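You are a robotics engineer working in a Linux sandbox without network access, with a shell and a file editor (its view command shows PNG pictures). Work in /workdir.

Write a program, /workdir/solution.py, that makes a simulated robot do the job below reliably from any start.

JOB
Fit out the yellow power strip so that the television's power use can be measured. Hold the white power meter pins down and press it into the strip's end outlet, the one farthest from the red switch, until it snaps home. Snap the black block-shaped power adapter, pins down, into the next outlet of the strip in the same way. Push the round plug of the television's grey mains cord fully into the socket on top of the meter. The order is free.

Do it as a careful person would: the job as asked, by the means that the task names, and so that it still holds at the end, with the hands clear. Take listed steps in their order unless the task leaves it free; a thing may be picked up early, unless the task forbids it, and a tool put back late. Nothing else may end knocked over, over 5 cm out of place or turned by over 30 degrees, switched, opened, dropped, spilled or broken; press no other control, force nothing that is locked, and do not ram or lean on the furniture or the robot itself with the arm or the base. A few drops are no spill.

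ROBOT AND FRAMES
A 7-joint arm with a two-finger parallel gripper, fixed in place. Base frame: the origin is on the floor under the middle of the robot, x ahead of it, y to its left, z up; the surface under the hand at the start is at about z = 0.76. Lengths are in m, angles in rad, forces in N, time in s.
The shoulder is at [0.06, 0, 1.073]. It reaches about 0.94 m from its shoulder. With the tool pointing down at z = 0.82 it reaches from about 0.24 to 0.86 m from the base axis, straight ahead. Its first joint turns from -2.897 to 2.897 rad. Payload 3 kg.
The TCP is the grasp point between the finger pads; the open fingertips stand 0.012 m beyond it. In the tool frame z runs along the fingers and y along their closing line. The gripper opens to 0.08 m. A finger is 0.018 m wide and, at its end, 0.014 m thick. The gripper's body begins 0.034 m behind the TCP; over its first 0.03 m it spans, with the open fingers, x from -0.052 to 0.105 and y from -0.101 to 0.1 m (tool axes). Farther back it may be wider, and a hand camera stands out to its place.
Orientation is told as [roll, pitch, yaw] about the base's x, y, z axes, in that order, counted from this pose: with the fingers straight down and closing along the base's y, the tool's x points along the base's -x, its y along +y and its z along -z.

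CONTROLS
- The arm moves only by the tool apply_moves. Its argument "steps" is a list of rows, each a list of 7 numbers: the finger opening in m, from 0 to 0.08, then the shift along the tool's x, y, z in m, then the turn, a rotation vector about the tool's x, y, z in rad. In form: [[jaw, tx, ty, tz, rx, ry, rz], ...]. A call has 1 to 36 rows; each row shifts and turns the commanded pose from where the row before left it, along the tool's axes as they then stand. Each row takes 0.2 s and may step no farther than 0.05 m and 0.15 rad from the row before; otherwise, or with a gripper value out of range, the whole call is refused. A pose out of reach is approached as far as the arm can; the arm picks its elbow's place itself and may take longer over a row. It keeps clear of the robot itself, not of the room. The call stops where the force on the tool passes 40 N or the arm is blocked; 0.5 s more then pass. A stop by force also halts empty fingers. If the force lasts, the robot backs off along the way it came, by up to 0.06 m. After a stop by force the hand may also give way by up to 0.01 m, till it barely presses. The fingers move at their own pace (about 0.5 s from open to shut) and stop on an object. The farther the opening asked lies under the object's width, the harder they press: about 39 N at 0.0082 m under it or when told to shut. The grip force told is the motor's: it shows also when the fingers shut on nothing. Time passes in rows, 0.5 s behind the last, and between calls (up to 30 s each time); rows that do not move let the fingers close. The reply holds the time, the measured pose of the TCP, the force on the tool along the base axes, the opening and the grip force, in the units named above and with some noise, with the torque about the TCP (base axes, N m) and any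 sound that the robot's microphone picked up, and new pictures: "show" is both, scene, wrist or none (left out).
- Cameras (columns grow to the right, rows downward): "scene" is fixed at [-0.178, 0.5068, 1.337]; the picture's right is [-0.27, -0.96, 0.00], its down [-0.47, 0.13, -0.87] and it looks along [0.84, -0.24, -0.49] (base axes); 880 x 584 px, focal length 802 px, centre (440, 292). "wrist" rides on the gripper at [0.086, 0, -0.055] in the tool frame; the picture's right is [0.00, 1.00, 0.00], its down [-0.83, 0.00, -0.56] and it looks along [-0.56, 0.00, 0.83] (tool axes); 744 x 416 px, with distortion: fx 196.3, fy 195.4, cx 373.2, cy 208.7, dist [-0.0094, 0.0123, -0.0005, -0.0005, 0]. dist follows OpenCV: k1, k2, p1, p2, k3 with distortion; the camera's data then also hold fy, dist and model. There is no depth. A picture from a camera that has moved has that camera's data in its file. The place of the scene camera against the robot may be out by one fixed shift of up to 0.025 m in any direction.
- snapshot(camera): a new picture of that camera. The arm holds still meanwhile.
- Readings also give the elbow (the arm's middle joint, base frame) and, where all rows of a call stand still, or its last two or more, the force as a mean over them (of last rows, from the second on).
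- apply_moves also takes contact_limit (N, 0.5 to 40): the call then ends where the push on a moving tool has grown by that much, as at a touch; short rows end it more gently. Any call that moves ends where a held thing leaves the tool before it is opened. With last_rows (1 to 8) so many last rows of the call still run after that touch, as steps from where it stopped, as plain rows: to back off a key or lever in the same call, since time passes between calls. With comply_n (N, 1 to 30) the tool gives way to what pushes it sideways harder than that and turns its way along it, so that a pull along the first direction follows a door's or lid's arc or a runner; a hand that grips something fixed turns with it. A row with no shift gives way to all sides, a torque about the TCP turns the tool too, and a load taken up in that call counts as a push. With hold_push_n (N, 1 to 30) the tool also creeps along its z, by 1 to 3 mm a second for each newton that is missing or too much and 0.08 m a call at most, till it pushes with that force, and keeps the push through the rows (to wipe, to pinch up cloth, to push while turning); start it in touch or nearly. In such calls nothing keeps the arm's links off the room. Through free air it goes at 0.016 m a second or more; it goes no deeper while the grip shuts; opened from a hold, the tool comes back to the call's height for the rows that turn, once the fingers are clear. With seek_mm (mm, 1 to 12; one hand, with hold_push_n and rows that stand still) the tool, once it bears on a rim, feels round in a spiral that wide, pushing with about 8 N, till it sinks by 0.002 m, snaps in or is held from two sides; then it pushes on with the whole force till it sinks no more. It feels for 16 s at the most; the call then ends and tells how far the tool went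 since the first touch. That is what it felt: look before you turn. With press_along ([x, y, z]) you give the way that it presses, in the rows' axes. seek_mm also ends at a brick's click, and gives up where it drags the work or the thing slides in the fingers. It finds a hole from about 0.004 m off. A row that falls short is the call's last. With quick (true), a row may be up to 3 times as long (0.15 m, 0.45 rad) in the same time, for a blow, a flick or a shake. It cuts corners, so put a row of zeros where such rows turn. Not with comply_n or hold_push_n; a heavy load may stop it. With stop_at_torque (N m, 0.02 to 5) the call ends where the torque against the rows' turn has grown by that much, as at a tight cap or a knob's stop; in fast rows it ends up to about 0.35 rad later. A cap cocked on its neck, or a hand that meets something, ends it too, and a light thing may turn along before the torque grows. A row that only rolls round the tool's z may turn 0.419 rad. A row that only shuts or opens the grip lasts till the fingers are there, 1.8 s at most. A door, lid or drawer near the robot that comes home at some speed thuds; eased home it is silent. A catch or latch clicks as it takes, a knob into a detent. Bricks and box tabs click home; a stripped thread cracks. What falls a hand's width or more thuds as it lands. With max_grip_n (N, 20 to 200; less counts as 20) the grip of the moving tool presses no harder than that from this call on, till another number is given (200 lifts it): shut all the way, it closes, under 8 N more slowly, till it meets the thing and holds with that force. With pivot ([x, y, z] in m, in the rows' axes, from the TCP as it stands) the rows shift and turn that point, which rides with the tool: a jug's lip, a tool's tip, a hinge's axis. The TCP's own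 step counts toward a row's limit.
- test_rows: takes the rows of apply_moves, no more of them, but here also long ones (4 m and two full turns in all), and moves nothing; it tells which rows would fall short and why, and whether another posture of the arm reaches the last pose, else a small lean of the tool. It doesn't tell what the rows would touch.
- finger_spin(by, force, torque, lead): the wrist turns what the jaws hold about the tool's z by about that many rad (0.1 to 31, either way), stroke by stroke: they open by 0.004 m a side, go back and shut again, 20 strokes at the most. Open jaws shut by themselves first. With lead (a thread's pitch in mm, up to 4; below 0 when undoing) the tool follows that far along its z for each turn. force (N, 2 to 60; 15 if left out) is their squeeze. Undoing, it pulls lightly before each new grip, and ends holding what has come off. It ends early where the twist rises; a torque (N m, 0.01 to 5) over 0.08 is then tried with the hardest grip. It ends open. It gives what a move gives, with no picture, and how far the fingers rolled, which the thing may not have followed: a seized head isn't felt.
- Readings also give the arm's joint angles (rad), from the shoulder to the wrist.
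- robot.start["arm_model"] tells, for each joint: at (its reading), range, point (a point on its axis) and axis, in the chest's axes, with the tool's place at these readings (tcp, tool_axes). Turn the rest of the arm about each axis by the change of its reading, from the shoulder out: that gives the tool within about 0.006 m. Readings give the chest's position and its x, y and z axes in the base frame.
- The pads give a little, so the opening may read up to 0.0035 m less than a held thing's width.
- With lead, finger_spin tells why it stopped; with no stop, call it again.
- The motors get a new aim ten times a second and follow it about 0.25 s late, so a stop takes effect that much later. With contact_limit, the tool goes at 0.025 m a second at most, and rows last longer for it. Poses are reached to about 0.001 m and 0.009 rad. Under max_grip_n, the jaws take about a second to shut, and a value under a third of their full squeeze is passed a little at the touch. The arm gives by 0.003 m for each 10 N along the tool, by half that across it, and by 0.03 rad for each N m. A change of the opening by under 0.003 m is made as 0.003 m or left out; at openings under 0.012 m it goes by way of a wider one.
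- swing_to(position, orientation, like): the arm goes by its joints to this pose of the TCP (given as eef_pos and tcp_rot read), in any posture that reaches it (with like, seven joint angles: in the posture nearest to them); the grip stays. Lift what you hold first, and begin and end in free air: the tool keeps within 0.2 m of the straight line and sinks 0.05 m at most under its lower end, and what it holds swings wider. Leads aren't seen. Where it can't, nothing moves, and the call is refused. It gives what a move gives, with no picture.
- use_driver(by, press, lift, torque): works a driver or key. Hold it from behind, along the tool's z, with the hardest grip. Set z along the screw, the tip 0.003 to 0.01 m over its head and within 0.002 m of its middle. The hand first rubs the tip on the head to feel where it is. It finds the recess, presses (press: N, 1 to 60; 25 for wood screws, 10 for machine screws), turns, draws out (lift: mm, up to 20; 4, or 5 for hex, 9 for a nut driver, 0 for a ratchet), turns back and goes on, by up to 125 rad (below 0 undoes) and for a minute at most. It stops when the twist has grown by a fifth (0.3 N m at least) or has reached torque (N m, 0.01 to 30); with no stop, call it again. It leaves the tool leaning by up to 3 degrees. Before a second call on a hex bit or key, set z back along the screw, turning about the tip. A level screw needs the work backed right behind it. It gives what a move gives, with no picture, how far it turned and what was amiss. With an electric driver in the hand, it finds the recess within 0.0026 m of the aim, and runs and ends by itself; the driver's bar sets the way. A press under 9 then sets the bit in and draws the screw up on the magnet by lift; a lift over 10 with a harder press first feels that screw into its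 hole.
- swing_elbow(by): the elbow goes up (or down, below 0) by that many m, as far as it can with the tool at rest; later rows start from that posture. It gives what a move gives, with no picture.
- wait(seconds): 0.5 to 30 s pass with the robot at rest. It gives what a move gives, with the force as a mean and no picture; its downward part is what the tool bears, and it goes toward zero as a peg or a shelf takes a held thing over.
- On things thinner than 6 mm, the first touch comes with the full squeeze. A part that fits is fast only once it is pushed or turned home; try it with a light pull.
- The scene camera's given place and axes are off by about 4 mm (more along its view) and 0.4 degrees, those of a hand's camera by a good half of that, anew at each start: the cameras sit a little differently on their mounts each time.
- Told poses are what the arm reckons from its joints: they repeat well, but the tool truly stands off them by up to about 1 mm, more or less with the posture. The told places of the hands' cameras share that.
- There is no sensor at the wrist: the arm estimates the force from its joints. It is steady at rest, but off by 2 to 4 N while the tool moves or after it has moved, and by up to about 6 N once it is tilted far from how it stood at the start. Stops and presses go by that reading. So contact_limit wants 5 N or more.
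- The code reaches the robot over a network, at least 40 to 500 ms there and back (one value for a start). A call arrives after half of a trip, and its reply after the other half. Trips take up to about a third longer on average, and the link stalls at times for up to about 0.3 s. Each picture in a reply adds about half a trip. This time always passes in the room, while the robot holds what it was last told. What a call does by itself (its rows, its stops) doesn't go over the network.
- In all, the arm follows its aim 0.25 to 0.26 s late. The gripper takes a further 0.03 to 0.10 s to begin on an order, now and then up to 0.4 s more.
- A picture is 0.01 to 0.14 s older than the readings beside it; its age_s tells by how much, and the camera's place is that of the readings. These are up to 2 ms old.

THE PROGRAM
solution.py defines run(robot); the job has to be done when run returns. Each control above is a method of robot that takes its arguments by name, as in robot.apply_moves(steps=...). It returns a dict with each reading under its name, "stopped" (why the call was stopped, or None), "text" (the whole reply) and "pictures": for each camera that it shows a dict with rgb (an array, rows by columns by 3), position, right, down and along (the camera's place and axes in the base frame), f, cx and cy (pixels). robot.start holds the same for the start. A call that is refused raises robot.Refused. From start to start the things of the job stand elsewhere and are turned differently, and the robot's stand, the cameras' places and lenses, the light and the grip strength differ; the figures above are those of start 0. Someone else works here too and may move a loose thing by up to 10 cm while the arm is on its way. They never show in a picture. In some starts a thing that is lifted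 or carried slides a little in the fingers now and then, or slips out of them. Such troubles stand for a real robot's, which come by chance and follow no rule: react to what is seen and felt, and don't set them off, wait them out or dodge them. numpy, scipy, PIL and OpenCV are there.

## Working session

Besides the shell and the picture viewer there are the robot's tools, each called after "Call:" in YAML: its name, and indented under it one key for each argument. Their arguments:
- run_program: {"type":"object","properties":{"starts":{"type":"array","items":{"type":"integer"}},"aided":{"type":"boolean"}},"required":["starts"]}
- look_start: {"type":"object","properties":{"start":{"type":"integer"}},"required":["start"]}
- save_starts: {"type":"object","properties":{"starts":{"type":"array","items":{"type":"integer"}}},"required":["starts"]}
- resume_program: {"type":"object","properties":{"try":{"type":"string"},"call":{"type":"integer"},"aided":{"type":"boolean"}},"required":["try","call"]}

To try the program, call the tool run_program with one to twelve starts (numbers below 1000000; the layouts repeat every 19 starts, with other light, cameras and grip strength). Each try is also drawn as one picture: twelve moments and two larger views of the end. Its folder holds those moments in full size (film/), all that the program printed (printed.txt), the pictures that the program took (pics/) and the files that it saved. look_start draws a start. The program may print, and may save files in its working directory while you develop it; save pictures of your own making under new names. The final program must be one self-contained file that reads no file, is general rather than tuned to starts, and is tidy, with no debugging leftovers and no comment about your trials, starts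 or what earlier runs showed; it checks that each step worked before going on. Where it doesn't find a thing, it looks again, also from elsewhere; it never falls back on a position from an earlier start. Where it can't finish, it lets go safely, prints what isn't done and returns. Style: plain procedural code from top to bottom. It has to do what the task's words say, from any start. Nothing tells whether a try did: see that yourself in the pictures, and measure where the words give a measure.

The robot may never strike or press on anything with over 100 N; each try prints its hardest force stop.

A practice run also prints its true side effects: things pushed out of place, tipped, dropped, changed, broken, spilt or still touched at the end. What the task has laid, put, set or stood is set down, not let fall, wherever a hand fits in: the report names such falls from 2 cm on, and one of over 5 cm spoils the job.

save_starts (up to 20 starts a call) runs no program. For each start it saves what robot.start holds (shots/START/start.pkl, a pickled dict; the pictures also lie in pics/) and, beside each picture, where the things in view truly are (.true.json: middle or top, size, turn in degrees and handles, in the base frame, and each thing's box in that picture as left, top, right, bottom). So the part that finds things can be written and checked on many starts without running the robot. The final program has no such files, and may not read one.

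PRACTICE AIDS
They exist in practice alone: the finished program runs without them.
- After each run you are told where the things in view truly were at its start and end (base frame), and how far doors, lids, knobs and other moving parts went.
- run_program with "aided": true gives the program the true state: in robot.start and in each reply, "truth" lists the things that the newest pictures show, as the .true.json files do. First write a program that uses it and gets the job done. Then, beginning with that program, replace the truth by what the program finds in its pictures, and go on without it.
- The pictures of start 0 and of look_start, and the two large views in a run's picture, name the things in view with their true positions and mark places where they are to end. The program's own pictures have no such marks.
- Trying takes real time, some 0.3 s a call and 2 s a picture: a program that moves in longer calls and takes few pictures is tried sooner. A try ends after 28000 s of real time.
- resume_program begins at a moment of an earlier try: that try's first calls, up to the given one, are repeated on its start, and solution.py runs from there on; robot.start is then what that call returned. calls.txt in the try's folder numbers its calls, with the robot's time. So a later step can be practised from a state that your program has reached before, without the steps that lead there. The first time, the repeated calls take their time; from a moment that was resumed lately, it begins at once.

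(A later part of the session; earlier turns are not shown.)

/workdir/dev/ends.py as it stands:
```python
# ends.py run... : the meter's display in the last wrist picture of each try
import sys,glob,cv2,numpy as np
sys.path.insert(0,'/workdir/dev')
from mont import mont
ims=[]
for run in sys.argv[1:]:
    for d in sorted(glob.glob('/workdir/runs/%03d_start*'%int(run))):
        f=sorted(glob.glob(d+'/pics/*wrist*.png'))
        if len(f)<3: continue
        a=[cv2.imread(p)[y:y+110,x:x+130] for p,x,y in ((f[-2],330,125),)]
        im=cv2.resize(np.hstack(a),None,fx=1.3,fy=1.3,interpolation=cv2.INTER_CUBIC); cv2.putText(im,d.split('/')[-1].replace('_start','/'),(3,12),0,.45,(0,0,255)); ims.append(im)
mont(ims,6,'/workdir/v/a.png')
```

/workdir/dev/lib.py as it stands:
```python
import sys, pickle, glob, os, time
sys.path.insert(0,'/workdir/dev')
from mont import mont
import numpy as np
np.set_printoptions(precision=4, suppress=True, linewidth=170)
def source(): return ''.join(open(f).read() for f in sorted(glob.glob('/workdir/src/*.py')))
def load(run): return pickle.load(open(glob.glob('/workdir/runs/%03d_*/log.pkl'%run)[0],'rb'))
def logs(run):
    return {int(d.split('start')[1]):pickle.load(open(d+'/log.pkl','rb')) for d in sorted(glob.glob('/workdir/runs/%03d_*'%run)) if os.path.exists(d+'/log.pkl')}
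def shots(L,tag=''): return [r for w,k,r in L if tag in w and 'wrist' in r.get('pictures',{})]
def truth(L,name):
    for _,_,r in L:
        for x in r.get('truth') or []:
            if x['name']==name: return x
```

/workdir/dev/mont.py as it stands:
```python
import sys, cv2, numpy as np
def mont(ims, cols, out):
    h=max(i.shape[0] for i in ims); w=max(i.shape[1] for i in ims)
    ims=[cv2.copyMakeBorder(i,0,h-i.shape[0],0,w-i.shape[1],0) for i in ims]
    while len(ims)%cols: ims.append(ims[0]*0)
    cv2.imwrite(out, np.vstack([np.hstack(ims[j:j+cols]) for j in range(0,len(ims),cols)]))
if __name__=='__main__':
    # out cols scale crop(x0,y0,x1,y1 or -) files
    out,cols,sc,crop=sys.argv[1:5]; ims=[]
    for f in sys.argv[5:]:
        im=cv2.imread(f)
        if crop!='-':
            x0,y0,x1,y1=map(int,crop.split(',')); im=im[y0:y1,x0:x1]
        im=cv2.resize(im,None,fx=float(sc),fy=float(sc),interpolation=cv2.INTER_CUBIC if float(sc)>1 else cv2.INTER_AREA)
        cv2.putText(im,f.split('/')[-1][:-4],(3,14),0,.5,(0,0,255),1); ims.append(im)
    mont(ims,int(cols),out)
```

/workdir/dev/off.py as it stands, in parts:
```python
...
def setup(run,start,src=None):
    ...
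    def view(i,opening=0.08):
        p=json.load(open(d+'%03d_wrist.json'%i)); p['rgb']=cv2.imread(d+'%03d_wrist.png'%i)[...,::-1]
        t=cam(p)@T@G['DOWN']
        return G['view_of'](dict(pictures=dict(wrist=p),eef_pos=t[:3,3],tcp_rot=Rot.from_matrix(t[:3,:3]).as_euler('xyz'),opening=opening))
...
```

Call:
run_program:
  starts: [2043,2044,2045,2046,2047,2048,2049,2050,2051,2052,2053,2054]

```text
start 2043: the program ran to its end; ended at 665 s after 338 calls; force stops 0; side effects: none; picture: runs/074_start2043/film.png
truly, at the start (base frame, m): second board outlet middle [0.458, 0.535, 0.794], turned -33.0 degrees; right board outlet middle [0.565, 0.465, 0.794], turned -33.0 degrees; television plug middle [0.474, 0.344, 0.793], turned -153.0 degrees; meter outlet middle [0.396, 0.302, 0.82], turned -50.0 degrees; power adapter middle [0.344, 0.471, 0.791], turned -45.0 degrees; meter mode key middle [0.369, 0.364, 0.804], slid to -0.0 (shut 0.0, open 0.001); dust brush middle [-0.071, 0.707, 0.778], turned -31.0 degrees
truly, at the end (base frame, m): television plug middle [0.57, 0.461, 0.857], turned -32.0 degrees; meter outlet middle [0.57, 0.46, 0.838], turned -32.0 degrees; meter reset key middle [0.543, 0.5, 0.84], slid to -0.0 (shut 0.0, open 0.001); meter mode key middle [0.523, 0.512, 0.84], slid to -0.0 (shut 0.0, open 0.001); power meter middle [0.539, 0.48, 0.809], turned -32.0 degrees; power adapter middle [0.458, 0.529, 0.811], turned -33.0 degrees; gamepad plug middle [0.72, 0.486, 0.791], turned -91.0 degrees; power board middle [0.446, 0.541, 0.777], turned -33.0 degrees; console power switch middle [0.827, 0.399, 0.832], slid to 0.012 (shut 0.0, open 0.012); gamepad cord middle [0.737, 0.559, 0.767]; game cartridge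 middle [0.866, 0.438, 0.828], turned -91.0 degrees; sixteen-bit game console middle [0.856, 0.438, 0.794], turned -91.0 degrees; phono plug middle [0.683, 0.7, 0.765], turned -36.0 degrees; adapter cord middle [0.749, 0.664, 0.771]; power board switch middle [0.314, 0.625, 0.796], turned to 12.0 degrees (shut -12.0, open 12.0); phono plug middle [0.696, 0.715, 0.765], turned -27.0 degrees
truly, parts that move: meter mode key slides from 0 (shut) to 1 (open) mm: -0 at the start, -0 to -0 on the way, -0 at the end; power board switch turns from -12 (shut) to 12 (open) degrees: 12 at the start, 12 to 12 on the way, 12 at the end; meter reset key slides from 0 (shut) to 1 (open) mm: -0 at the start, -0 to -0 on the way, -0 at the end; universal remote mute key slides from 0 (shut) to 1 (open) mm: -0 at the start, -0 to -0 on the way, -0 at the end; console power switch slides from 0 (shut) to 12 (open) mm: 12 at the start, 12 to 12 on the way, 12 at the end; console reset button slides from 0 (shut) to 3 (open) mm: -0 at the start, -0 to -0 on the way, -0 at the end; universal remote louder key slides from 0 (shut) to 1 (open) mm: -0 at the start, -0 to -0 on the way, -0 at the end
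Starting afresh: the hand met something on its way to the power meter.
The adapter is plugged in.
The power meter is plugged in.
The television plug is plugged in.

start 2044: the program ran to its end; ended at 787 s after 408 calls; force stops 0; side effects: none; picture: runs/074_start2044/film.png
truly, at the start (base frame, m): second board outlet middle [0.493, 0.57, 0.794], turned -33.0 degrees; right board outlet middle [0.6, 0.5, 0.794], turned -33.0 degrees; television plug middle [0.497, 0.233, 0.793], turned -105.0 degrees; meter outlet middle [0.427, 0.337, 0.82], turned -52.0 degrees; dust brush middle [-0.036, 0.742, 0.778], turned -31.0 degrees; power adapter middle [0.379, 0.506, 0.791], turned -45.0 degrees; power board switch middle [0.347, 0.664, 0.796], turned to 12.0 degrees (shut -12.0, open 12.0)
truly, at the end (base frame, m): television plug middle [0.606, 0.497, 0.857], turned -33.0 degrees; meter outlet middle [0.606, 0.496, 0.838], turned -33.0 degrees; meter reset key middle [0.58, 0.536, 0.84], slid to -0.0 (shut 0.0, open 0.001); meter mode key middle [0.56, 0.549, 0.84], slid to -0.0 (shut 0.0, open 0.001); power meter middle [0.575, 0.516, 0.809], turned -33.0 degrees; power adapter middle [0.494, 0.564, 0.811], turned -33.0 degrees; gamepad plug middle [0.756, 0.521, 0.791], turned -91.0 degrees; power board middle [0.482, 0.576, 0.777], turned -33.0 degrees; console power switch middle [0.862, 0.435, 0.832], slid to 0.012 (shut 0.0, open 0.012); gamepad cord middle [0.772, 0.595, 0.767]; console reset button middle [0.862, 0.403, 0.831], slid to -0.0 (shut 0.0, open 0.003); game cartridge middle [0.901, 0.474, 0.828], turned -91.0 degrees; sixteen-bit game console middle [0.891, 0.474, 0.794], turned -91.0 degrees; phono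 plug middle [0.718, 0.736, 0.765], turned -37.0 degrees; adapter cord middle [0.784, 0.7, 0.771]; power board switch middle [0.35, 0.661, 0.796], turned to 12.0 degrees (shut -12.0, open 12.0)
truly, parts that move: power board switch turns from -12 (shut) to 12 (open) degrees: 12 at the start, 12 to 12 on the way, 12 at the end; meter mode key slides from 0 (shut) to 1 (open) mm: -0 at the start, -0 to -0 on the way, -0 at the end; meter reset key slides from 0 (shut) to 1 (open) mm: -0 at the start, -0 to -0 on the way, -0 at the end; console power switch slides from 0 (shut) to 12 (open) mm: 12 at the start, 12 to 12 on the way, 12 at the end; console reset button slides from 0 (shut) to 3 (open) mm: -0 at the start, -0 to -0 on the way, -0 at the end; television remote power key slides from 0 (shut) to 1 (open) mm: -0 at the start, -0 to -0 on the way, -0 at the end; television remote source key slides from 0 (shut) to 1 (open) mm: -0 at the start, -0 to -0 on the way, -0 at the end
Starting afresh: the power meter is not between the fingers.
The adapter is plugged in.
The power meter is plugged in.
The television plug is plugged in.

start 2045: the program ran to its end; ended at 570 s after 303 calls; force stops 0; side effects: none; picture: runs/074_start2045/film.png
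truly, at the start (base frame, m): second board outlet middle [0.493, 0.57, 0.794], turned -33.0 degrees; right board outlet middle [0.6, 0.5, 0.794], turned -33.0 degrees; television plug middle [0.507, 0.196, 0.793], turned 96.0 degrees; meter outlet middle [0.427, 0.336, 0.82], turned -52.0 degrees; meter reset key middle [0.416, 0.381, 0.81], slid to -0.0 (shut 0.0, open 0.001); power meter middle [0.409, 0.359, 0.782], turned -52.0 degrees; meter mode key middle [0.402, 0.4, 0.804], slid to -0.0 (shut 0.0, open 0.001)
truly, at the end (base frame, m): television plug middle [0.602, 0.498, 0.857], turned -33.0 degrees; meter outlet middle [0.602, 0.496, 0.838], turned -34.0 degrees; meter reset key middle [0.577, 0.536, 0.84], slid to -0.0 (shut 0.0, open 0.001); meter mode key middle [0.557, 0.55, 0.84], slid to -0.0 (shut 0.0, open 0.001); power meter middle [0.572, 0.516, 0.809], turned -34.0 degrees; power adapter middle [0.491, 0.565, 0.811], turned -33.0 degrees; gamepad plug middle [0.756, 0.521, 0.791], turned -91.0 degrees; power board middle [0.478, 0.577, 0.777], turned -33.0 degrees; console power switch middle [0.862, 0.434, 0.832], slid to 0.012 (shut 0.0, open 0.012); gamepad cord middle [0.772, 0.595, 0.767]; game cartridge middle [0.901, 0.474, 0.828], turned -91.0 degrees; sixteen-bit game console middle [0.891, 0.474, 0.794], turned -91.0 degrees; phono plug middle [0.719, 0.736, 0.765], turned -37.0 degrees; adapter cord middle [0.785, 0.702, 0.771]; power board switch middle [0.347, 0.662, 0.796], turned to 12.0 degrees (shut -12.0, open 12.0); phono plug middle [0.731, 0.75, 0.765], turned -27.0 degrees
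truly, parts that move: meter reset key slides from 0 (shut) to 1 (open) mm: -0 at the start, -0 to -0 on the way, -0 at the end; meter mode key slides from 0 (shut) to 1 (open) mm: -0 at the start, -0 to -0 on the way, -0 at the end; power board switch turns from -12 (shut) to 12 (open) degrees: 12 at the start, 12 to 12 on the way, 12 at the end; universal remote mute key slides from 0 (shut) to 1 (open) mm: -0 at the start, -0 to -0 on the way, -0 at the end; console power switch slides from 0 (shut) to 12 (open) mm: 12 at the start, 12 to 12 on the way, 12 at the end; console reset button slides from 0 (shut) to 3 (open) mm: -0 at the start, -0 to -0 on the way, -0 at the end; television remote power key slides from 0 (shut) to 1 (open) mm: -0 at the start, -0 to -0 on the way, -0 at the end; television remote one key slides from 0 (shut) to 1 (open) mm: -0 at the start, -0 to -0 on the way, -0 at the end
The adapter is plugged in.
The power meter is plugged in.
The television plug is plugged in.

start 2046: the program ran to its end; ended at 1334 s after 631 calls; force stops 0; side effects: none; picture: runs/074_start2046/film.png
truly, at the start (base frame, m): second board outlet middle [0.493, 0.57, 0.794], turned -33.0 degrees; right board outlet middle [0.6, 0.5, 0.794], turned -33.0 degrees; television plug middle [0.533, 0.294, 0.786], turned 165.0 degrees; meter outlet middle [0.427, 0.336, 0.82], turned -52.0 degrees; meter reset key middle [0.416, 0.381, 0.81], slid to -0.0 (shut 0.0, open 0.001); power meter middle [0.409, 0.359, 0.782], turned -52.0 degrees; meter mode key middle [0.402, 0.4, 0.804], slid to -0.0 (shut 0.0, open 0.001)
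truly, at the end (base frame, m): television plug middle [0.604, 0.502, 0.857], turned -34.0 degrees; meter outlet middle [0.603, 0.501, 0.838], turned -34.0 degrees; meter reset key middle [0.578, 0.541, 0.84], slid to -0.0 (shut 0.0, open 0.001); meter mode key middle [0.558, 0.554, 0.84], slid to -0.0 (shut 0.0, open 0.001); power meter middle [0.573, 0.521, 0.809], turned -34.0 degrees; power adapter middle [0.491, 0.569, 0.811], turned -33.0 degrees; gamepad plug middle [0.756, 0.521, 0.791], turned -91.0 degrees; power board middle [0.479, 0.581, 0.777], turned -33.0 degrees; gamepad cord middle [0.772, 0.595, 0.767]; console power switch middle [0.862, 0.434, 0.832], slid to 0.012 (shut 0.0, open 0.012); console reset button middle [0.862, 0.402, 0.831], slid to -0.0 (shut 0.0, open 0.003); game cartridge middle [0.901, 0.474, 0.828], turned -91.0 degrees; phono plug middle [0.718, 0.735, 0.765], turned -35.0 degrees; sixteen-bit game console middle [0.891, 0.474, 0.794], turned -91.0 degrees; adapter cord middle [0.784, 0.7, 0.771]; power board switch middle [0.347, 0.665, 0.796], turned to 12.0 degrees (shut -12.0, open 12.0)
truly, parts that move: meter reset key slides from 0 (shut) to 1 (open) mm: -0 at the start, -0 to -0 on the way, -0 at the end; meter mode key slides from 0 (shut) to 1 (open) mm: -0 at the start, -0 to -0 on the way, -0 at the end; power board switch turns from -12 (shut) to 12 (open) degrees: 12 at the start, 12 to 12 on the way, 12 at the end; universal remote mute key slides from 0 (shut) to 1 (open) mm: -0 at the start, -0 to -0 on the way, -0 at the end; console power switch slides from 0 (shut) to 12 (open) mm: 12 at the start, 12 to 12 on the way, 12 at the end; console reset button slides from 0 (shut) to 3 (open) mm: -0 at the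 start, -0 to -0 on the way, -0 at the end; universal remote right key slides from 0 (shut) to 1 (open) mm: -0 at the start, -0 to -0 on the way, -0 at the end; universal remote louder key slides from 0 (shut) to 1 (open) mm: -0 at the start, -0 to -0 on the way, -0 at the end
Starting afresh: the pins of the television plug do not find the slots.
Starting afresh: the television plug met something on its way.
While putting it back: the television plug could not be carried on.
The adapter is plugged in.
The power meter is plugged in.
The television plug is plugged in.

start 2047: the program ran to its end; ended at 533 s after 314 calls; force stops 0; side effects: none; picture: runs/074_start2047/film.png
truly, at the start (base frame, m): second board outlet middle [0.528, 0.605, 0.794], turned -33.0 degrees; right board outlet middle [0.635, 0.536, 0.794], turned -33.0 degrees; television plug middle [0.675, 0.225, 0.793], turned 122.0 degrees; meter outlet middle [0.462, 0.372, 0.82], turned -52.0 degrees; meter mode key middle [0.437, 0.435, 0.804], slid to -0.0 (shut 0.0, open 0.001); meter reset key middle [0.451, 0.417, 0.81], slid to -0.0 (shut 0.0, open 0.001); power meter middle [0.445, 0.394, 0.782], turned -52.0 degrees; power adapter middle [0.414, 0.542, 0.791], turned -45.0 degrees
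truly, at the end (base frame, m): television plug middle [0.64, 0.534, 0.858], turned -34.0 degrees; meter outlet middle [0.639, 0.534, 0.838], turned -34.0 degrees; meter reset key middle [0.614, 0.574, 0.84], slid to -0.0 (shut 0.0, open 0.001); meter mode key middle [0.594, 0.587, 0.84], slid to -0.0 (shut 0.0, open 0.001); power meter middle [0.609, 0.554, 0.809], turned -34.0 degrees; power adapter middle [0.527, 0.602, 0.811], turned -33.0 degrees; power board middle [0.515, 0.615, 0.777], turned -33.0 degrees; gamepad plug middle [0.791, 0.557, 0.791], turned -91.0 degrees; console power switch middle [0.897, 0.47, 0.832], slid to 0.012 (shut 0.0, open 0.012); gamepad cord middle [0.808, 0.63, 0.767]; console reset button middle [0.897, 0.438, 0.831], slid to -0.0 (shut 0.0, open 0.003); game cartridge middle [0.936, 0.509, 0.828], turned -91.0 degrees; power board switch middle [0.384, 0.699, 0.796], turned to 12.0 degrees (shut -12.0, open 12.0); sixteen-bit game console middle [0.926, 0.509, 0.794], turned -91.0 degrees; phono plug middle [0.753, 0.771, 0.765], turned -37.0 degrees; adapter cord middle [0.819, 0.736, 0.771]
truly, parts that move: meter mode key slides from 0 (shut) to 1 (open) mm: -0 at the start, -0 to -0 on the way, -0 at the end; meter reset key slides from 0 (shut) to 1 (open) mm: -0 at the start, -0 to -0 on the way, -0 at the end; power board switch turns from -12 (shut) to 12 (open) degrees: 12 at the start, 12 to 12 on the way, 12 at the end; console power switch slides from 0 (shut) to 12 (open) mm: 12 at the start, 12 to 12 on the way, 12 at the end; console reset button slides from 0 (shut) to 3 (open) mm: -0 at the start, -0 to -0 on the way, -0 at the end; television remote power key slides from 0 (shut) to 1 (open) mm: -0 at the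 start, -0 to -0 on the way, -0 at the end; television remote one key slides from 0 (shut) to 1 (open) mm: -0 at the start, -0 to -0 on the way, -0 at the end; television remote source key slides from 0 (shut) to 1 (open) mm: -0 at the start, -0 to -0 on the way, -0 at the end
The adapter is plugged in.
The power meter is plugged in.
The television plug is plugged in.

start 2048: the program ran to its end; ended at 704 s after 388 calls; force stops 0; side effects: none; picture: runs/074_start2048/film.png
truly, at the start (base frame, m): second board outlet middle [0.493, 0.499, 0.794], turned -33.0 degrees; right board outlet middle [0.6, 0.429, 0.794], turned -33.0 degrees; television plug middle [0.456, 0.127, 0.793], turned 58.0 degrees; meter outlet middle [0.427, 0.266, 0.82], turned -52.0 degrees; meter reset key middle [0.416, 0.311, 0.81], slid to -0.0 (shut 0.0, open 0.001); meter mode key middle [0.402, 0.329, 0.804], slid to -0.0 (shut 0.0, open 0.001); power meter middle [0.409, 0.288, 0.782], turned -52.0 degrees; power adapter middle [0.379, 0.436, 0.791], turned -45.0 degrees; power board middle [0.479, 0.508, 0.777], turned -33.0 degrees; light pen plug middle [0.732, 0.097, 0.767], turned 45.0 degrees
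truly, at the end (base frame, m): television plug middle [0.604, 0.427, 0.857], turned -33.0 degrees; meter outlet middle [0.603, 0.426, 0.838], turned -33.0 degrees; meter reset key middle [0.578, 0.466, 0.84], slid to -0.0 (shut 0.0, open 0.001); meter mode key middle [0.558, 0.479, 0.84], slid to -0.0 (shut 0.0, open 0.001); power meter middle [0.573, 0.446, 0.809], turned -33.0 degrees; power adapter middle [0.492, 0.494, 0.811], turned -33.0 degrees; gamepad plug middle [0.756, 0.45, 0.791], turned -91.0 degrees; power board middle [0.48, 0.507, 0.777], turned -33.0 degrees; console power switch middle [0.862, 0.364, 0.832], slid to 0.012 (shut 0.0, open 0.012); gamepad cord middle [0.772, 0.524, 0.767]; console reset button middle [0.862, 0.332, 0.831], slid to -0.0 (shut 0.0, open 0.003); game cartridge middle [0.901, 0.403, 0.828], turned -91.0 degrees; sixteen-bit game console middle [0.891, 0.403, 0.794], turned -91.0 degrees; phono plug middle [0.718, 0.665, 0.765], turned -37.0 degrees; adapter cord middle [0.784, 0.629, 0.771]; phono plug middle [0.731, 0.679, 0.765], turned -27.0 degrees
truly, parts that move: meter reset key slides from 0 (shut) to 1 (open) mm: -0 at the start, -0 to -0 on the way, -0 at the end; meter mode key slides from 0 (shut) to 1 (open) mm: -0 at the start, -0 to -0 on the way, -0 at the end; power board switch turns from -12 (shut) to 12 (open) degrees: 12 at the start, 12 to 12 on the way, 12 at the end; universal remote mute key slides from 0 (shut) to 1 (open) mm: -0 at the start, -0 to -0 on the way, -0 at the end; console power switch slides from 0 (shut) to 12 (open) mm: 12 at the start, 12 to 12 on the way, 12 at the end; console reset button slides from 0 (shut) to 3 (open) mm: -0 at the start, -0 to -0 on the way, -0 at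 the end; universal remote louder key slides from 0 (shut) to 1 (open) mm: -0 at the start, -0 to -0 on the way, -0 at the end
Starting afresh: the hand was stopped on its way.
The adapter is plugged in.
The power meter is plugged in.
The television plug is plugged in.

start 2049: the program ran to its end; ended at 584 s after 352 calls; force stops 0; side effects: none; picture: runs/074_start2049/film.png
truly, at the start (base frame, m): second board outlet middle [0.493, 0.499, 0.794], turned -33.0 degrees; right board outlet middle [0.6, 0.43, 0.794], turned -33.0 degrees; television plug middle [0.508, 0.326, 0.793], turned -162.0 degrees; meter outlet middle [0.435, 0.272, 0.82], turned -49.0 degrees; light pen plug middle [0.732, 0.097, 0.767], turned 45.0 degrees; power meter middle [0.417, 0.293, 0.782], turned -49.0 degrees; meter reset key middle [0.423, 0.316, 0.81], slid to -0.0 (shut 0.0, open 0.001); meter mode key middle [0.407, 0.334, 0.804], slid to -0.0 (shut 0.0, open 0.001); light pen middle [0.828, 0.058, 0.767], turned -45.0 degrees
truly, at the end (base frame, m): television plug middle [0.601, 0.428, 0.858], turned -33.0 degrees; meter outlet middle [0.601, 0.427, 0.838], turned -33.0 degrees; meter reset key middle [0.576, 0.467, 0.84], slid to -0.0 (shut 0.0, open 0.001); meter mode key middle [0.556, 0.48, 0.84], slid to -0.0 (shut 0.0, open 0.001); power meter middle [0.571, 0.447, 0.809], turned -33.0 degrees; power adapter middle [0.49, 0.496, 0.811], turned -33.0 degrees; gamepad plug middle [0.756, 0.451, 0.791], turned -91.0 degrees; power board middle [0.477, 0.508, 0.777], turned -33.0 degrees; console power switch middle [0.862, 0.364, 0.832], slid to 0.012 (shut 0.0, open 0.012); gamepad cord middle [0.772, 0.524, 0.767]; console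 reset button middle [0.862, 0.332, 0.831], slid to -0.0 (shut 0.0, open 0.003); game cartridge middle [0.901, 0.403, 0.828], turned -91.0 degrees; sixteen-bit game console middle [0.891, 0.403, 0.794], turned -91.0 degrees; phono plug middle [0.718, 0.665, 0.765], turned -36.0 degrees; adapter cord middle [0.783, 0.63, 0.771]; power board switch middle [0.347, 0.593, 0.796], turned to 12.0 degrees (shut -12.0, open 12.0)
truly, parts that move: meter reset key slides from 0 (shut) to 1 (open) mm: -0 at the start, -0 to -0 on the way, -0 at the end; meter mode key slides from 0 (shut) to 1 (open) mm: -0 at the start, -0 to -0 on the way, -0 at the end; console reset button slides from 0 (shut) to 3 (open) mm: -0 at the start, -0 to -0 on the way, -0 at the end; console power switch slides from 0 (shut) to 12 (open) mm: 12 at the start, 12 to 12 on the way, 12 at the end; power board switch turns from -12 (shut) to 12 (open) degrees: 12 at the start, 12 to 12 on the way, 12 at the end; universal remote mute key slides from 0 (shut) to 1 (open) mm: -0 at the start, -0 to -0 on the way, -0 at the end; universal remote louder key slides from 0 (shut) to 1 (open) mm: -0 at the start, -0 to -0 on the way, -0 at the end; universal remote right key slides from 0 (shut) to 1 (open) mm: -0 at the start, -0 to -0 on the way, -0 at the end
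The adapter is plugged in.
The power meter is plugged in.
The television plug is plugged in.

start 2050: the program ran to its end; ended at 553 s after 302 calls; force stops 0; side effects: none; picture: runs/074_start2050/film.png
truly, at the start (base frame, m): second board outlet middle [0.493, 0.499, 0.794], turned -33.0 degrees; right board outlet middle [0.6, 0.43, 0.794], turned -33.0 degrees; television plug middle [0.508, 0.087, 0.789], turned -91.0 degrees; meter outlet middle [0.427, 0.266, 0.82], turned -52.0 degrees; meter reset key middle [0.416, 0.311, 0.81], slid to -0.0 (shut 0.0, open 0.001); power meter middle [0.409, 0.288, 0.782], turned -52.0 degrees; meter mode key middle [0.402, 0.329, 0.804], slid to -0.0 (shut 0.0, open 0.001); light pen plug middle [0.732, 0.097, 0.767], turned 45.0 degrees; power adapter middle [0.379, 0.436, 0.791], turned -45.0 degrees
truly, at the end (base frame, m): television plug middle [0.604, 0.431, 0.858], turned -33.0 degrees; meter outlet middle [0.604, 0.429, 0.838], turned -33.0 degrees; meter reset key middle [0.578, 0.469, 0.84], slid to -0.0 (shut 0.0, open 0.001); meter mode key middle [0.558, 0.482, 0.84], slid to -0.0 (shut 0.0, open 0.001); power meter middle [0.573, 0.449, 0.809], turned -33.0 degrees; power adapter middle [0.492, 0.497, 0.811], turned -33.0 degrees; gamepad plug middle [0.756, 0.451, 0.791], turned -91.0 degrees; power board middle [0.479, 0.509, 0.777], turned -33.0 degrees; console power switch middle [0.862, 0.364, 0.832], slid to 0.012 (shut 0.0, open 0.012); gamepad cord middle [0.772, 0.524, 0.767]; console reset button middle [0.862, 0.332, 0.831], slid to -0.0 (shut 0.0, open 0.003); game cartridge middle [0.901, 0.403, 0.828], turned -91.0 degrees; sixteen-bit game console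 middle [0.891, 0.403, 0.794], turned -91.0 degrees; phono plug middle [0.718, 0.665, 0.765], turned -36.0 degrees; adapter cord middle [0.783, 0.63, 0.771]; phono plug middle [0.731, 0.679, 0.765], turned -27.0 degrees
truly, parts that move: meter reset key slides from 0 (shut) to 1 (open) mm: -0 at the start, -0 to -0 on the way, -0 at the end; meter mode key slides from 0 (shut) to 1 (open) mm: -0 at the start, -0 to -0 on the way, -0 at the end; power board switch turns from -12 (shut) to 12 (open) degrees: 12 at the start, 12 to 12 on the way, 12 at the end; console power switch slides from 0 (shut) to 12 (open) mm: 12 at the start, 12 to 12 on the way, 12 at the end; console reset button slides from 0 (shut) to 3 (open) mm: -0 at the start, -0 to -0 on the way, -0 at the end; television remote source key slides from 0 (shut) to 1 (open) mm: -0 at the start, -0 to -0 on the way, -0 at the end; universal remote mute key slides from 0 (shut) to 1 (open) mm: -0 at the start, -0 to -0 on the way, -0 at the end; universal remote louder key slides from 0 (shut) to 1 (open) mm: -0 at the start, -0 to -0 on the way, -0 at the end
The adapter is plugged in.
The power meter is plugged in.
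The television plug is plugged in.

start 2051: the program ran to its end; ended at 540 s after 326 calls; force stops 0; side effects: none; picture: runs/074_start2051/film.png
truly, at the start (base frame, m): second board outlet middle [0.493, 0.641, 0.794], turned -33.0 degrees; right board outlet middle [0.6, 0.571, 0.794], turned -33.0 degrees; television plug middle [0.548, 0.289, 0.793], turned 141.0 degrees; meter outlet middle [0.427, 0.407, 0.82], turned -52.0 degrees; meter reset key middle [0.416, 0.452, 0.81], slid to -0.0 (shut 0.0, open 0.001); power meter middle [0.409, 0.429, 0.782], turned -52.0 degrees; meter mode key middle [0.402, 0.47, 0.804], slid to -0.0 (shut 0.0, open 0.001); power adapter middle [0.379, 0.577, 0.791], turned -45.0 degrees
truly, at the end (base frame, m): television plug middle [0.604, 0.569, 0.857], turned -33.0 degrees; meter outlet middle [0.603, 0.569, 0.838], turned -33.0 degrees; meter reset key middle [0.578, 0.609, 0.84], slid to -0.0 (shut 0.0, open 0.001); meter mode key middle [0.558, 0.622, 0.84], slid to -0.0 (shut 0.0, open 0.001); power meter middle [0.573, 0.589, 0.809], turned -33.0 degrees; power adapter middle [0.492, 0.638, 0.811], turned -33.0 degrees; power board middle [0.479, 0.65, 0.777], turned -33.0 degrees; gamepad plug middle [0.756, 0.592, 0.791], turned -91.0 degrees; console power switch middle [0.862, 0.505, 0.832], slid to 0.012 (shut 0.0, open 0.012); gamepad cord middle [0.772, 0.665, 0.767]; console reset button middle [0.862, 0.473, 0.831], slid to -0.0 (shut 0.0, open 0.003); game cartridge middle [0.901, 0.544, 0.828], turned -91.0 degrees; sixteen-bit game console middle [0.891, 0.544, 0.794], turned -91.0 degrees; phono plug middle [0.718, 0.806, 0.765], turned -36.0 degrees; adapter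 cord middle [0.784, 0.771, 0.771]; phono plug middle [0.731, 0.821, 0.765], turned -27.0 degrees
truly, parts that move: meter reset key slides from 0 (shut) to 1 (open) mm: -0 at the start, -0 to -0 on the way, -0 at the end; meter mode key slides from 0 (shut) to 1 (open) mm: -0 at the start, -0 to -0 on the way, -0 at the end; power board switch turns from -12 (shut) to 12 (open) degrees: 12 at the start, 12 to 12 on the way, 12 at the end; console power switch slides from 0 (shut) to 12 (open) mm: 12 at the start, 12 to 12 on the way, 12 at the end; console reset button slides from 0 (shut) to 3 (open) mm: -0 at the start, -0 to -0 on the way, -0 at the end; universal remote mute key slides from 0 (shut) to 1 (open) mm: -0 at the start, -0 to -0 on the way, -0 at the end; television remote power key slides from 0 (shut) to 1 (open) mm: -0 at the start, -0 to -0 on the way, -0 at the end; television remote one key slides from 0 (shut) to 1 (open) mm: -0 at the start, -0 to -0 on the way, -0 at the end
The adapter is plugged in.
The power meter is plugged in.
The television plug is plugged in.

start 2052: the program ran to its end; ended at 608 s after 331 calls; force stops 0; side effects: none; picture: runs/074_start2052/film.png
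truly, at the start (base frame, m): second board outlet middle [0.493, 0.57, 0.794], turned -33.0 degrees; right board outlet middle [0.6, 0.5, 0.794], turned -33.0 degrees; television plug middle [0.626, 0.359, 0.783], turned 152.0 degrees; meter outlet middle [0.427, 0.336, 0.82], turned -52.0 degrees; light pen plug middle [0.732, 0.168, 0.767], turned 45.0 degrees
truly, at the end (base frame, m): television plug middle [0.601, 0.496, 0.857], turned -32.0 degrees; meter outlet middle [0.601, 0.495, 0.838], turned -33.0 degrees; meter reset key middle [0.575, 0.535, 0.84], slid to -0.0 (shut 0.0, open 0.001); meter mode key middle [0.555, 0.547, 0.84], slid to -0.0 (shut 0.0, open 0.001); power meter middle [0.57, 0.515, 0.809], turned -33.0 degrees; power adapter middle [0.49, 0.565, 0.811], turned -34.0 degrees; gamepad plug middle [0.756, 0.521, 0.791], turned -91.0 degrees; power board middle [0.478, 0.577, 0.777], turned -34.0 degrees; console power switch middle [0.862, 0.434, 0.832], slid to 0.012 (shut 0.0, open 0.012); gamepad cord middle [0.772, 0.595, 0.767]; console reset button middle [0.862, 0.402, 0.831], slid to -0.0 (shut 0.0, open 0.003); game cartridge middle [0.901, 0.474, 0.828], turned -91.0 degrees; phono plug middle [0.705, 0.715, 0.766], turned -37.0 degrees; adapter cord middle [0.774, 0.702, 0.772]; sixteen-bit game console middle [0.891, 0.474, 0.794], turned -91.0 degrees; phono plug middle [0.731, 0.75, 0.765], turned -26.0 degrees
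truly, parts that move: console reset button slides from 0 (shut) to 3 (open) mm: -0 at the start, -0 to -0 on the way, -0 at the end; meter reset key slides from 0 (shut) to 1 (open) mm: -0 at the start, -0 to -0 on the way, -0 at the end; television remote power key slides from 0 (shut) to 1 (open) mm: -0 at the start, -0 to -0 on the way, -0 at the end; console power switch slides from 0 (shut) to 12 (open) mm: 12 at the start, 12 to 12 on the way, 12 at the end; meter mode key slides from 0 (shut) to 1 (open) mm: -0 at the start, -0 to -0 on the way, -0 at the end; television remote one key slides from 0 (shut) to 1 (open) mm: -0 at the start, -0 to -0 on the way, -0 at the end; television remote source key slides from 0 (shut) to 1 (open) mm: -0 at the start, -0 to -0 on the way, -0 at the end; power board switch turns from -12 (shut) to 12 (open) degrees: 12 at the start, 12 to 12 on the way, 12 at the end
Starting afresh: the adapter has swung in the fingers.
The adapter is plugged in.
The power meter is plugged in.
The television plug is plugged in.

start 2053: the program ran to its end; ended at 529 s after 275 calls; force stops 0; side effects: none; picture: runs/074_start2053/film.png
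truly, at the start (base frame, m): second board outlet middle [0.493, 0.57, 0.794], turned -33.0 degrees; right board outlet middle [0.6, 0.5, 0.794], turned -33.0 degrees; television plug middle [0.587, 0.216, 0.786], turned -72.0 degrees; meter outlet middle [0.427, 0.336, 0.82], turned -52.0 degrees; meter reset key middle [0.416, 0.381, 0.81], slid to -0.0 (shut 0.0, open 0.001); meter mode key middle [0.402, 0.4, 0.804], slid to -0.0 (shut 0.0, open 0.001); power adapter middle [0.379, 0.506, 0.791], turned -45.0 degrees; power meter middle [0.409, 0.359, 0.782], turned -52.0 degrees; power board middle [0.479, 0.579, 0.777], turned -33.0 degrees; power board switch middle [0.348, 0.664, 0.796], turned to 12.0 degrees (shut -12.0, open 12.0)
truly, at the end (base frame, m): television plug middle [0.602, 0.498, 0.858], turned -34.0 degrees; meter outlet middle [0.601, 0.497, 0.838], turned -34.0 degrees; meter reset key middle [0.576, 0.537, 0.84], slid to -0.0 (shut 0.0, open 0.001); meter mode key middle [0.556, 0.55, 0.84], slid to -0.0 (shut 0.0, open 0.001); power meter middle [0.571, 0.517, 0.809], turned -34.0 degrees; power adapter middle [0.49, 0.566, 0.811], turned -33.0 degrees; gamepad plug middle [0.756, 0.521, 0.791], turned -91.0 degrees; power board middle [0.478, 0.578, 0.777], turned -33.0 degrees; console power switch middle [0.862, 0.434, 0.832], slid to 0.012 (shut 0.0, open 0.012); gamepad cord middle [0.772, 0.595, 0.767]; console reset button middle [0.862, 0.402, 0.831], slid to -0.0 (shut 0.0, open 0.003); game cartridge middle [0.901, 0.474, 0.828], turned -91.0 degrees; sixteen-bit game console middle [0.891, 0.474, 0.794], turned -91.0 degrees; phono plug middle [0.718, 0.736, 0.765], turned -35.0 degrees; adapter cord middle [0.784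, 0.699, 0.771]; power board switch middle [0.347, 0.664, 0.796], turned to 12.0 degrees (shut -12.0, open 12.0)
truly, parts that move: meter reset key slides from 0 (shut) to 1 (open) mm: -0 at the start, -0 to -0 on the way, -0 at the end; meter mode key slides from 0 (shut) to 1 (open) mm: -0 at the start, -0 to -0 on the way, -0 at the end; power board switch turns from -12 (shut) to 12 (open) degrees: 12 at the start, 12 to 12 on the way, 12 at the end; console power switch slides from 0 (shut) to 12 (open) mm: 12 at the start, 12 to 12 on the way, 12 at the end; console reset button slides from 0 (shut) to 3 (open) mm: -0 at the start, -0 to -0 on the way, -0 at the end; television remote power key slides from 0 (shut) to 1 (open) mm: -0 at the start, -0 to -0 on the way, -0 at the end; television remote source key slides from 0 (shut) to 1 (open) mm: -0 at the start, -0 to -0 on the way, -0 at the end; television remote one key slides from 0 (shut) to 1 (open) mm: -0 at the start, -0 to -0 on the way, -0 at the end
The adapter is plugged in.
The power meter is plugged in.
The television plug is plugged in.

start 2054: the program ran to its end; ended at 934 s after 520 calls; force stops 0; side effects: none; picture: runs/074_start2054/film.png
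truly, at the start (base frame, m): second board outlet middle [0.564, 0.57, 0.794], turned -33.0 degrees; right board outlet middle [0.671, 0.5, 0.794], turned -33.0 degrees; television plug middle [0.629, 0.297, 0.793], turned -51.0 degrees; meter outlet middle [0.498, 0.336, 0.82], turned -52.0 degrees; power meter middle [0.48, 0.359, 0.782], turned -52.0 degrees; meter reset key middle [0.487, 0.381, 0.81], slid to -0.0 (shut 0.0, open 0.001); meter mode key middle [0.473, 0.4, 0.804], slid to -0.0 (shut 0.0, open 0.001)
truly, at the end (base frame, m): television plug middle [0.674, 0.5, 0.858], turned -32.0 degrees; meter outlet middle [0.674, 0.499, 0.838], turned -32.0 degrees; meter reset key middle [0.648, 0.538, 0.84], slid to -0.0 (shut 0.0, open 0.001); meter mode key middle [0.627, 0.551, 0.84], slid to -0.0 (shut 0.0, open 0.001); power meter middle [0.643, 0.519, 0.809], turned -32.0 degrees; power adapter middle [0.562, 0.567, 0.811], turned -33.0 degrees; power board middle [0.549, 0.579, 0.777], turned -33.0 degrees; gamepad plug middle [0.826, 0.521, 0.791], turned -91.0 degrees; console power switch middle [0.933, 0.434, 0.832], slid to 0.012 (shut 0.0, open 0.012); gamepad cord middle [0.843, 0.595, 0.767]; game cartridge middle [0.972, 0.474, 0.828], turned -91.0 degrees; power board switch middle [0.418, 0.664, 0.796], turned to 12.0 degrees (shut -12.0, open 12.0); sixteen-bit game console middle [0.962, 0.474, 0.794], turned -91.0 degrees; phono plug middle [0.789, 0.735, 0.765], turned -36.0 degrees; adapter cord middle [0.854, 0.7, 0.771]; phono plug middle [0.802, 0.75, 0.765], turned -27.0 degrees
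truly, parts that move: meter reset key slides from 0 (shut) to 1 (open) mm: -0 at the start, -0 to -0 on the way, -0 at the end; meter mode key slides from 0 (shut) to 1 (open) mm: -0 at the start, -0 to -0 on the way, -0 at the end; power board switch turns from -12 (shut) to 12 (open) degrees: 12 at the start, 12 to 12 on the way, 12 at the end; universal remote mute key slides from 0 (shut) to 1 (open) mm: -0 at the start, -0 to -0 on the way, -0 at the end; console power switch slides from 0 (shut) to 12 (open) mm: 12 at the start, 12 to 12 on the way, 12 at the end; console reset button slides from 0 (shut) to 3 (open) mm: -0 at the start, -0 to -0 on the way, -0 at the end; universal remote louder key slides from 0 (shut) to 1 (open) mm: -0 at the start, -0 to -0 on the way, -0 at the end; television remote power key slides from 0 (shut) to 1 (open) mm: -0 at the start, -0 to -0 on the way, -0 at the end
Starting afresh: the pins of the television plug do not find the slots.
The adapter is plugged in.
The power meter is plugged in.
The television plug is plugged in.
```

```bash
cd /workdir; python3 dev/ends.py 74; cat dev/pp.py | head -20; for s in 2046 2054 2048; do wc -l runs/074_start$s/calls.txt; done; sed -n 1,5p runs/074_start2046/calls.txt
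```

```text
# pp.py run start cols scale crop(x0,y0,x1,y1|-) from to step : wrist pictures of a run's pics folder
import sys,glob,cv2,os,numpy as np
sys.path.insert(0,'/workdir/dev')
from mont import mont
d='/workdir/runs/%03d_start%s'%(int(sys.argv[1]),sys.argv[2]); sc=float(sys.argv[4])
fs=sorted(glob.glob(d+'/pics/*wrist.png'),key=lambda f:int(os.path.basename(f).split('_')[0]))
fs=[f for f in fs if int(sys.argv[6])<=int(os.path.basename(f).split('_')[0])<=int(sys.argv[7])][::int(sys.argv[8])]
ims=[]
for f in fs:
    im=cv2.imread(f)
    if sys.argv[5]!='-':
        x0,y0,x1,y1=map(int,sys.argv[5].split(',')); im=im[y0:y1,x0:x1]
    im=cv2.resize(im,None,fx=sc,fy=sc,interpolation=cv2.INTER_AREA if sc<1 else cv2.INTER_CUBIC); cv2.putText(im,os.path.basename(f).split('_')[0],(3,14),0,.5,(0,0,255)); ims.append(im)
print(len(ims)); mont(ims,int(sys.argv[3]),'/workdir/v/'+os.environ.get('O','a')+'.png')
631 runs/074_start2046/calls.txt
520 runs/074_start2054/calls.txt
387 runs/074_start2048/calls.txt
1 5.5 s swing_to
2 6.5 s apply_moves
3 9.4 s swing_to
4 10.7 s apply_moves
5 11.7 s apply_moves
```

View /workdir/v/a.png

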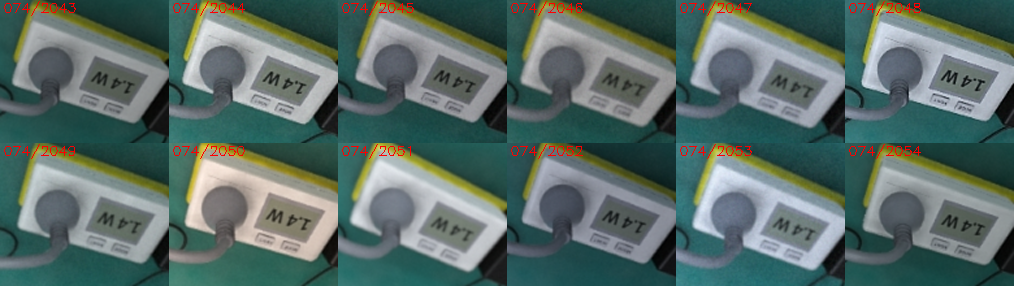

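```bash
cd /workdir && ls runs/074_start2046/pics | grep wrist.png | sed 's/_wrist.png//' | tr '\n' ' ' | cut -c1-900; echo; ls runs/074_start2054/pics | grep wrist.png | sed 's/_wrist.png//' | tr '\n' ' '| cut -c1-900; echo; awk 'NR>1{d=$2-p; if(d>12) printf "%s(%.0f) ",$1,d} {p=$2}' runs/074_start2046/calls.txt; echo; awk 'NR>1{d=$2-p; if(d>12) printf "%s(%.0f) ",$1,d} {p=$2}' runs/074_start2054/calls.txt; cat dev/off.py | head -40
```

```text
000 003 007 012 017 022 027 031 035 040 045 049 052 054 059 062 066 068 071 073 075 078 101 106 110 115 120 125 129 134 138 141 146 150 154 156 158 162 164 168 170 172 175 197 201 205 210 214 219 223 227 231 234 239 243 246 249 251 255 262 267 269 273 275 277 279 282 284 286 288 290 292 305 308 310 323 325 338 340 342 355 357 359 373 375 377 379 381 384 386 388 390 414 418 422 426 430 435 439 443 446 448 450 455 461 466 468 472 474 476 478 480 482 484 486 488 490 492 496 498 500 502 504 506 531 535 539 543 547 552 556 560 563 565 567 571 578 583 585 588 590 592 594 596 598 600 603 605 613 615 627 629 631 642 644 653 655 683 687 692 

000 003 006 011 016 021 026 031 034 040 045 048 051 054 058 061 065 067 070 072 074 077 096 101 106 111 115 120 125 129 133 136 139 143 145 148 150 153 156 160 162 164 166 169 191 195 199 204 208 213 217 222 225 228 233 237 240 243 245 249 256 262 269 275 282 288 294 296 299 302 304 306 308 321 323 336 338 340 351 353 364 366 380 382 384 386 414 418 422 426 430 434 439 443 446 448 450 454 461 467 473 479 486 492 497 499 502 505 507 509 511 513 538 566 570 574 

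255(17) 271(17) 285(17) 301(18) 317(18) 550(18) 561(18) 576(18) 588(18) 
271(17) 285(17) 299(17) 311(17) 325(17) # offline views from the pics folder of an unaided try
from lib import *
import cv2, json
def setup(run,start,src=None):
    G={}; exec(src or source(),G); G['print']=print
    S=pickle.load(open('/workdir/shots/%d/start.pkl'%start,'rb'))
    class R: pass
    R.start=S; G['begin'](R)
    p=S['pictures']['wrist']; Rot=G['Rotation']
    def cam(p): return G['frame'](p['position'],Rot.from_matrix(np.transpose([p[k] for k in('right','down','along')])).as_matrix())
    T=np.linalg.inv(cam(p))@G['tool_of'](S); d='/workdir/runs/%03d_start%d/pics/'%(run,start)
    def view(i,opening=0.08):
        p=json.load(open(d+'%03d_wrist.json'%i)); p['rgb']=cv2.imread(d+'%03d_wrist.png'%i)[...,::-1]
        t=cam(p)@T@G['DOWN']
        return G['view_of'](dict(pictures=dict(wrist=p),eef_pos=t[:3,3],tcp_rot=Rot.from_matrix(t[:3,:3]).as_euler('xyz'),opening=opening))
    ids=sorted(int(os.path.basename(f).split('_')[0]) for f in glob.glob(d+'*wrist.png'))
    g=G['sightings'](view(ids[1]),G['STRIP'])[0]
    g=G['shift'](*g[:2,3],0.795)@G['turn']('z',G['heading'](g[:3,0]))
    strip=G['calibrate']([view(i) for i in ids[2:7]],g)
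    return G,view,ids,strip,S
if __name__=='__main__':
    run,s=int(sys.argv[1]),int(sys.argv[2])
    G,view,ids,strip,S=setup(run,s); st=G['state']; print(strip,st.table)
    open('/workdir/dev/res_%d.py'%s,'w').write('''
def run(robot):
    global _CAP; _CAP=%s
    S=dict(robot.start); S.setdefault('arm_model',%r)
    robot.start=S
    begin(robot); state.mount=np.array(%r); state.table=%f; state.calibrated=True
    state.home=[ADAPTER,METER]; note(STRIP,np.array(%r))
    %s
    plug_in(PLUG); print('DONE',len(state.home)); _b.print('DONE',len(state.home))
'''%(sys.argv[3],S['arm_model'],st.mount.tolist(),st.table,strip.tolist(),sys.argv[4]))
```

```bash
cd /workdir && O=a python3 dev/pp.py 74 2046 8 1.0 280,120,470,330 269 359 1 && O=b python3 dev/pp.py 74 2054 8 1.0 280,120,470,330 294 386 1 && O=c python3 dev/pp.py 74 2046 8 1.0 280,120,470,330 585 655 1
```

```text
22
20
19
```

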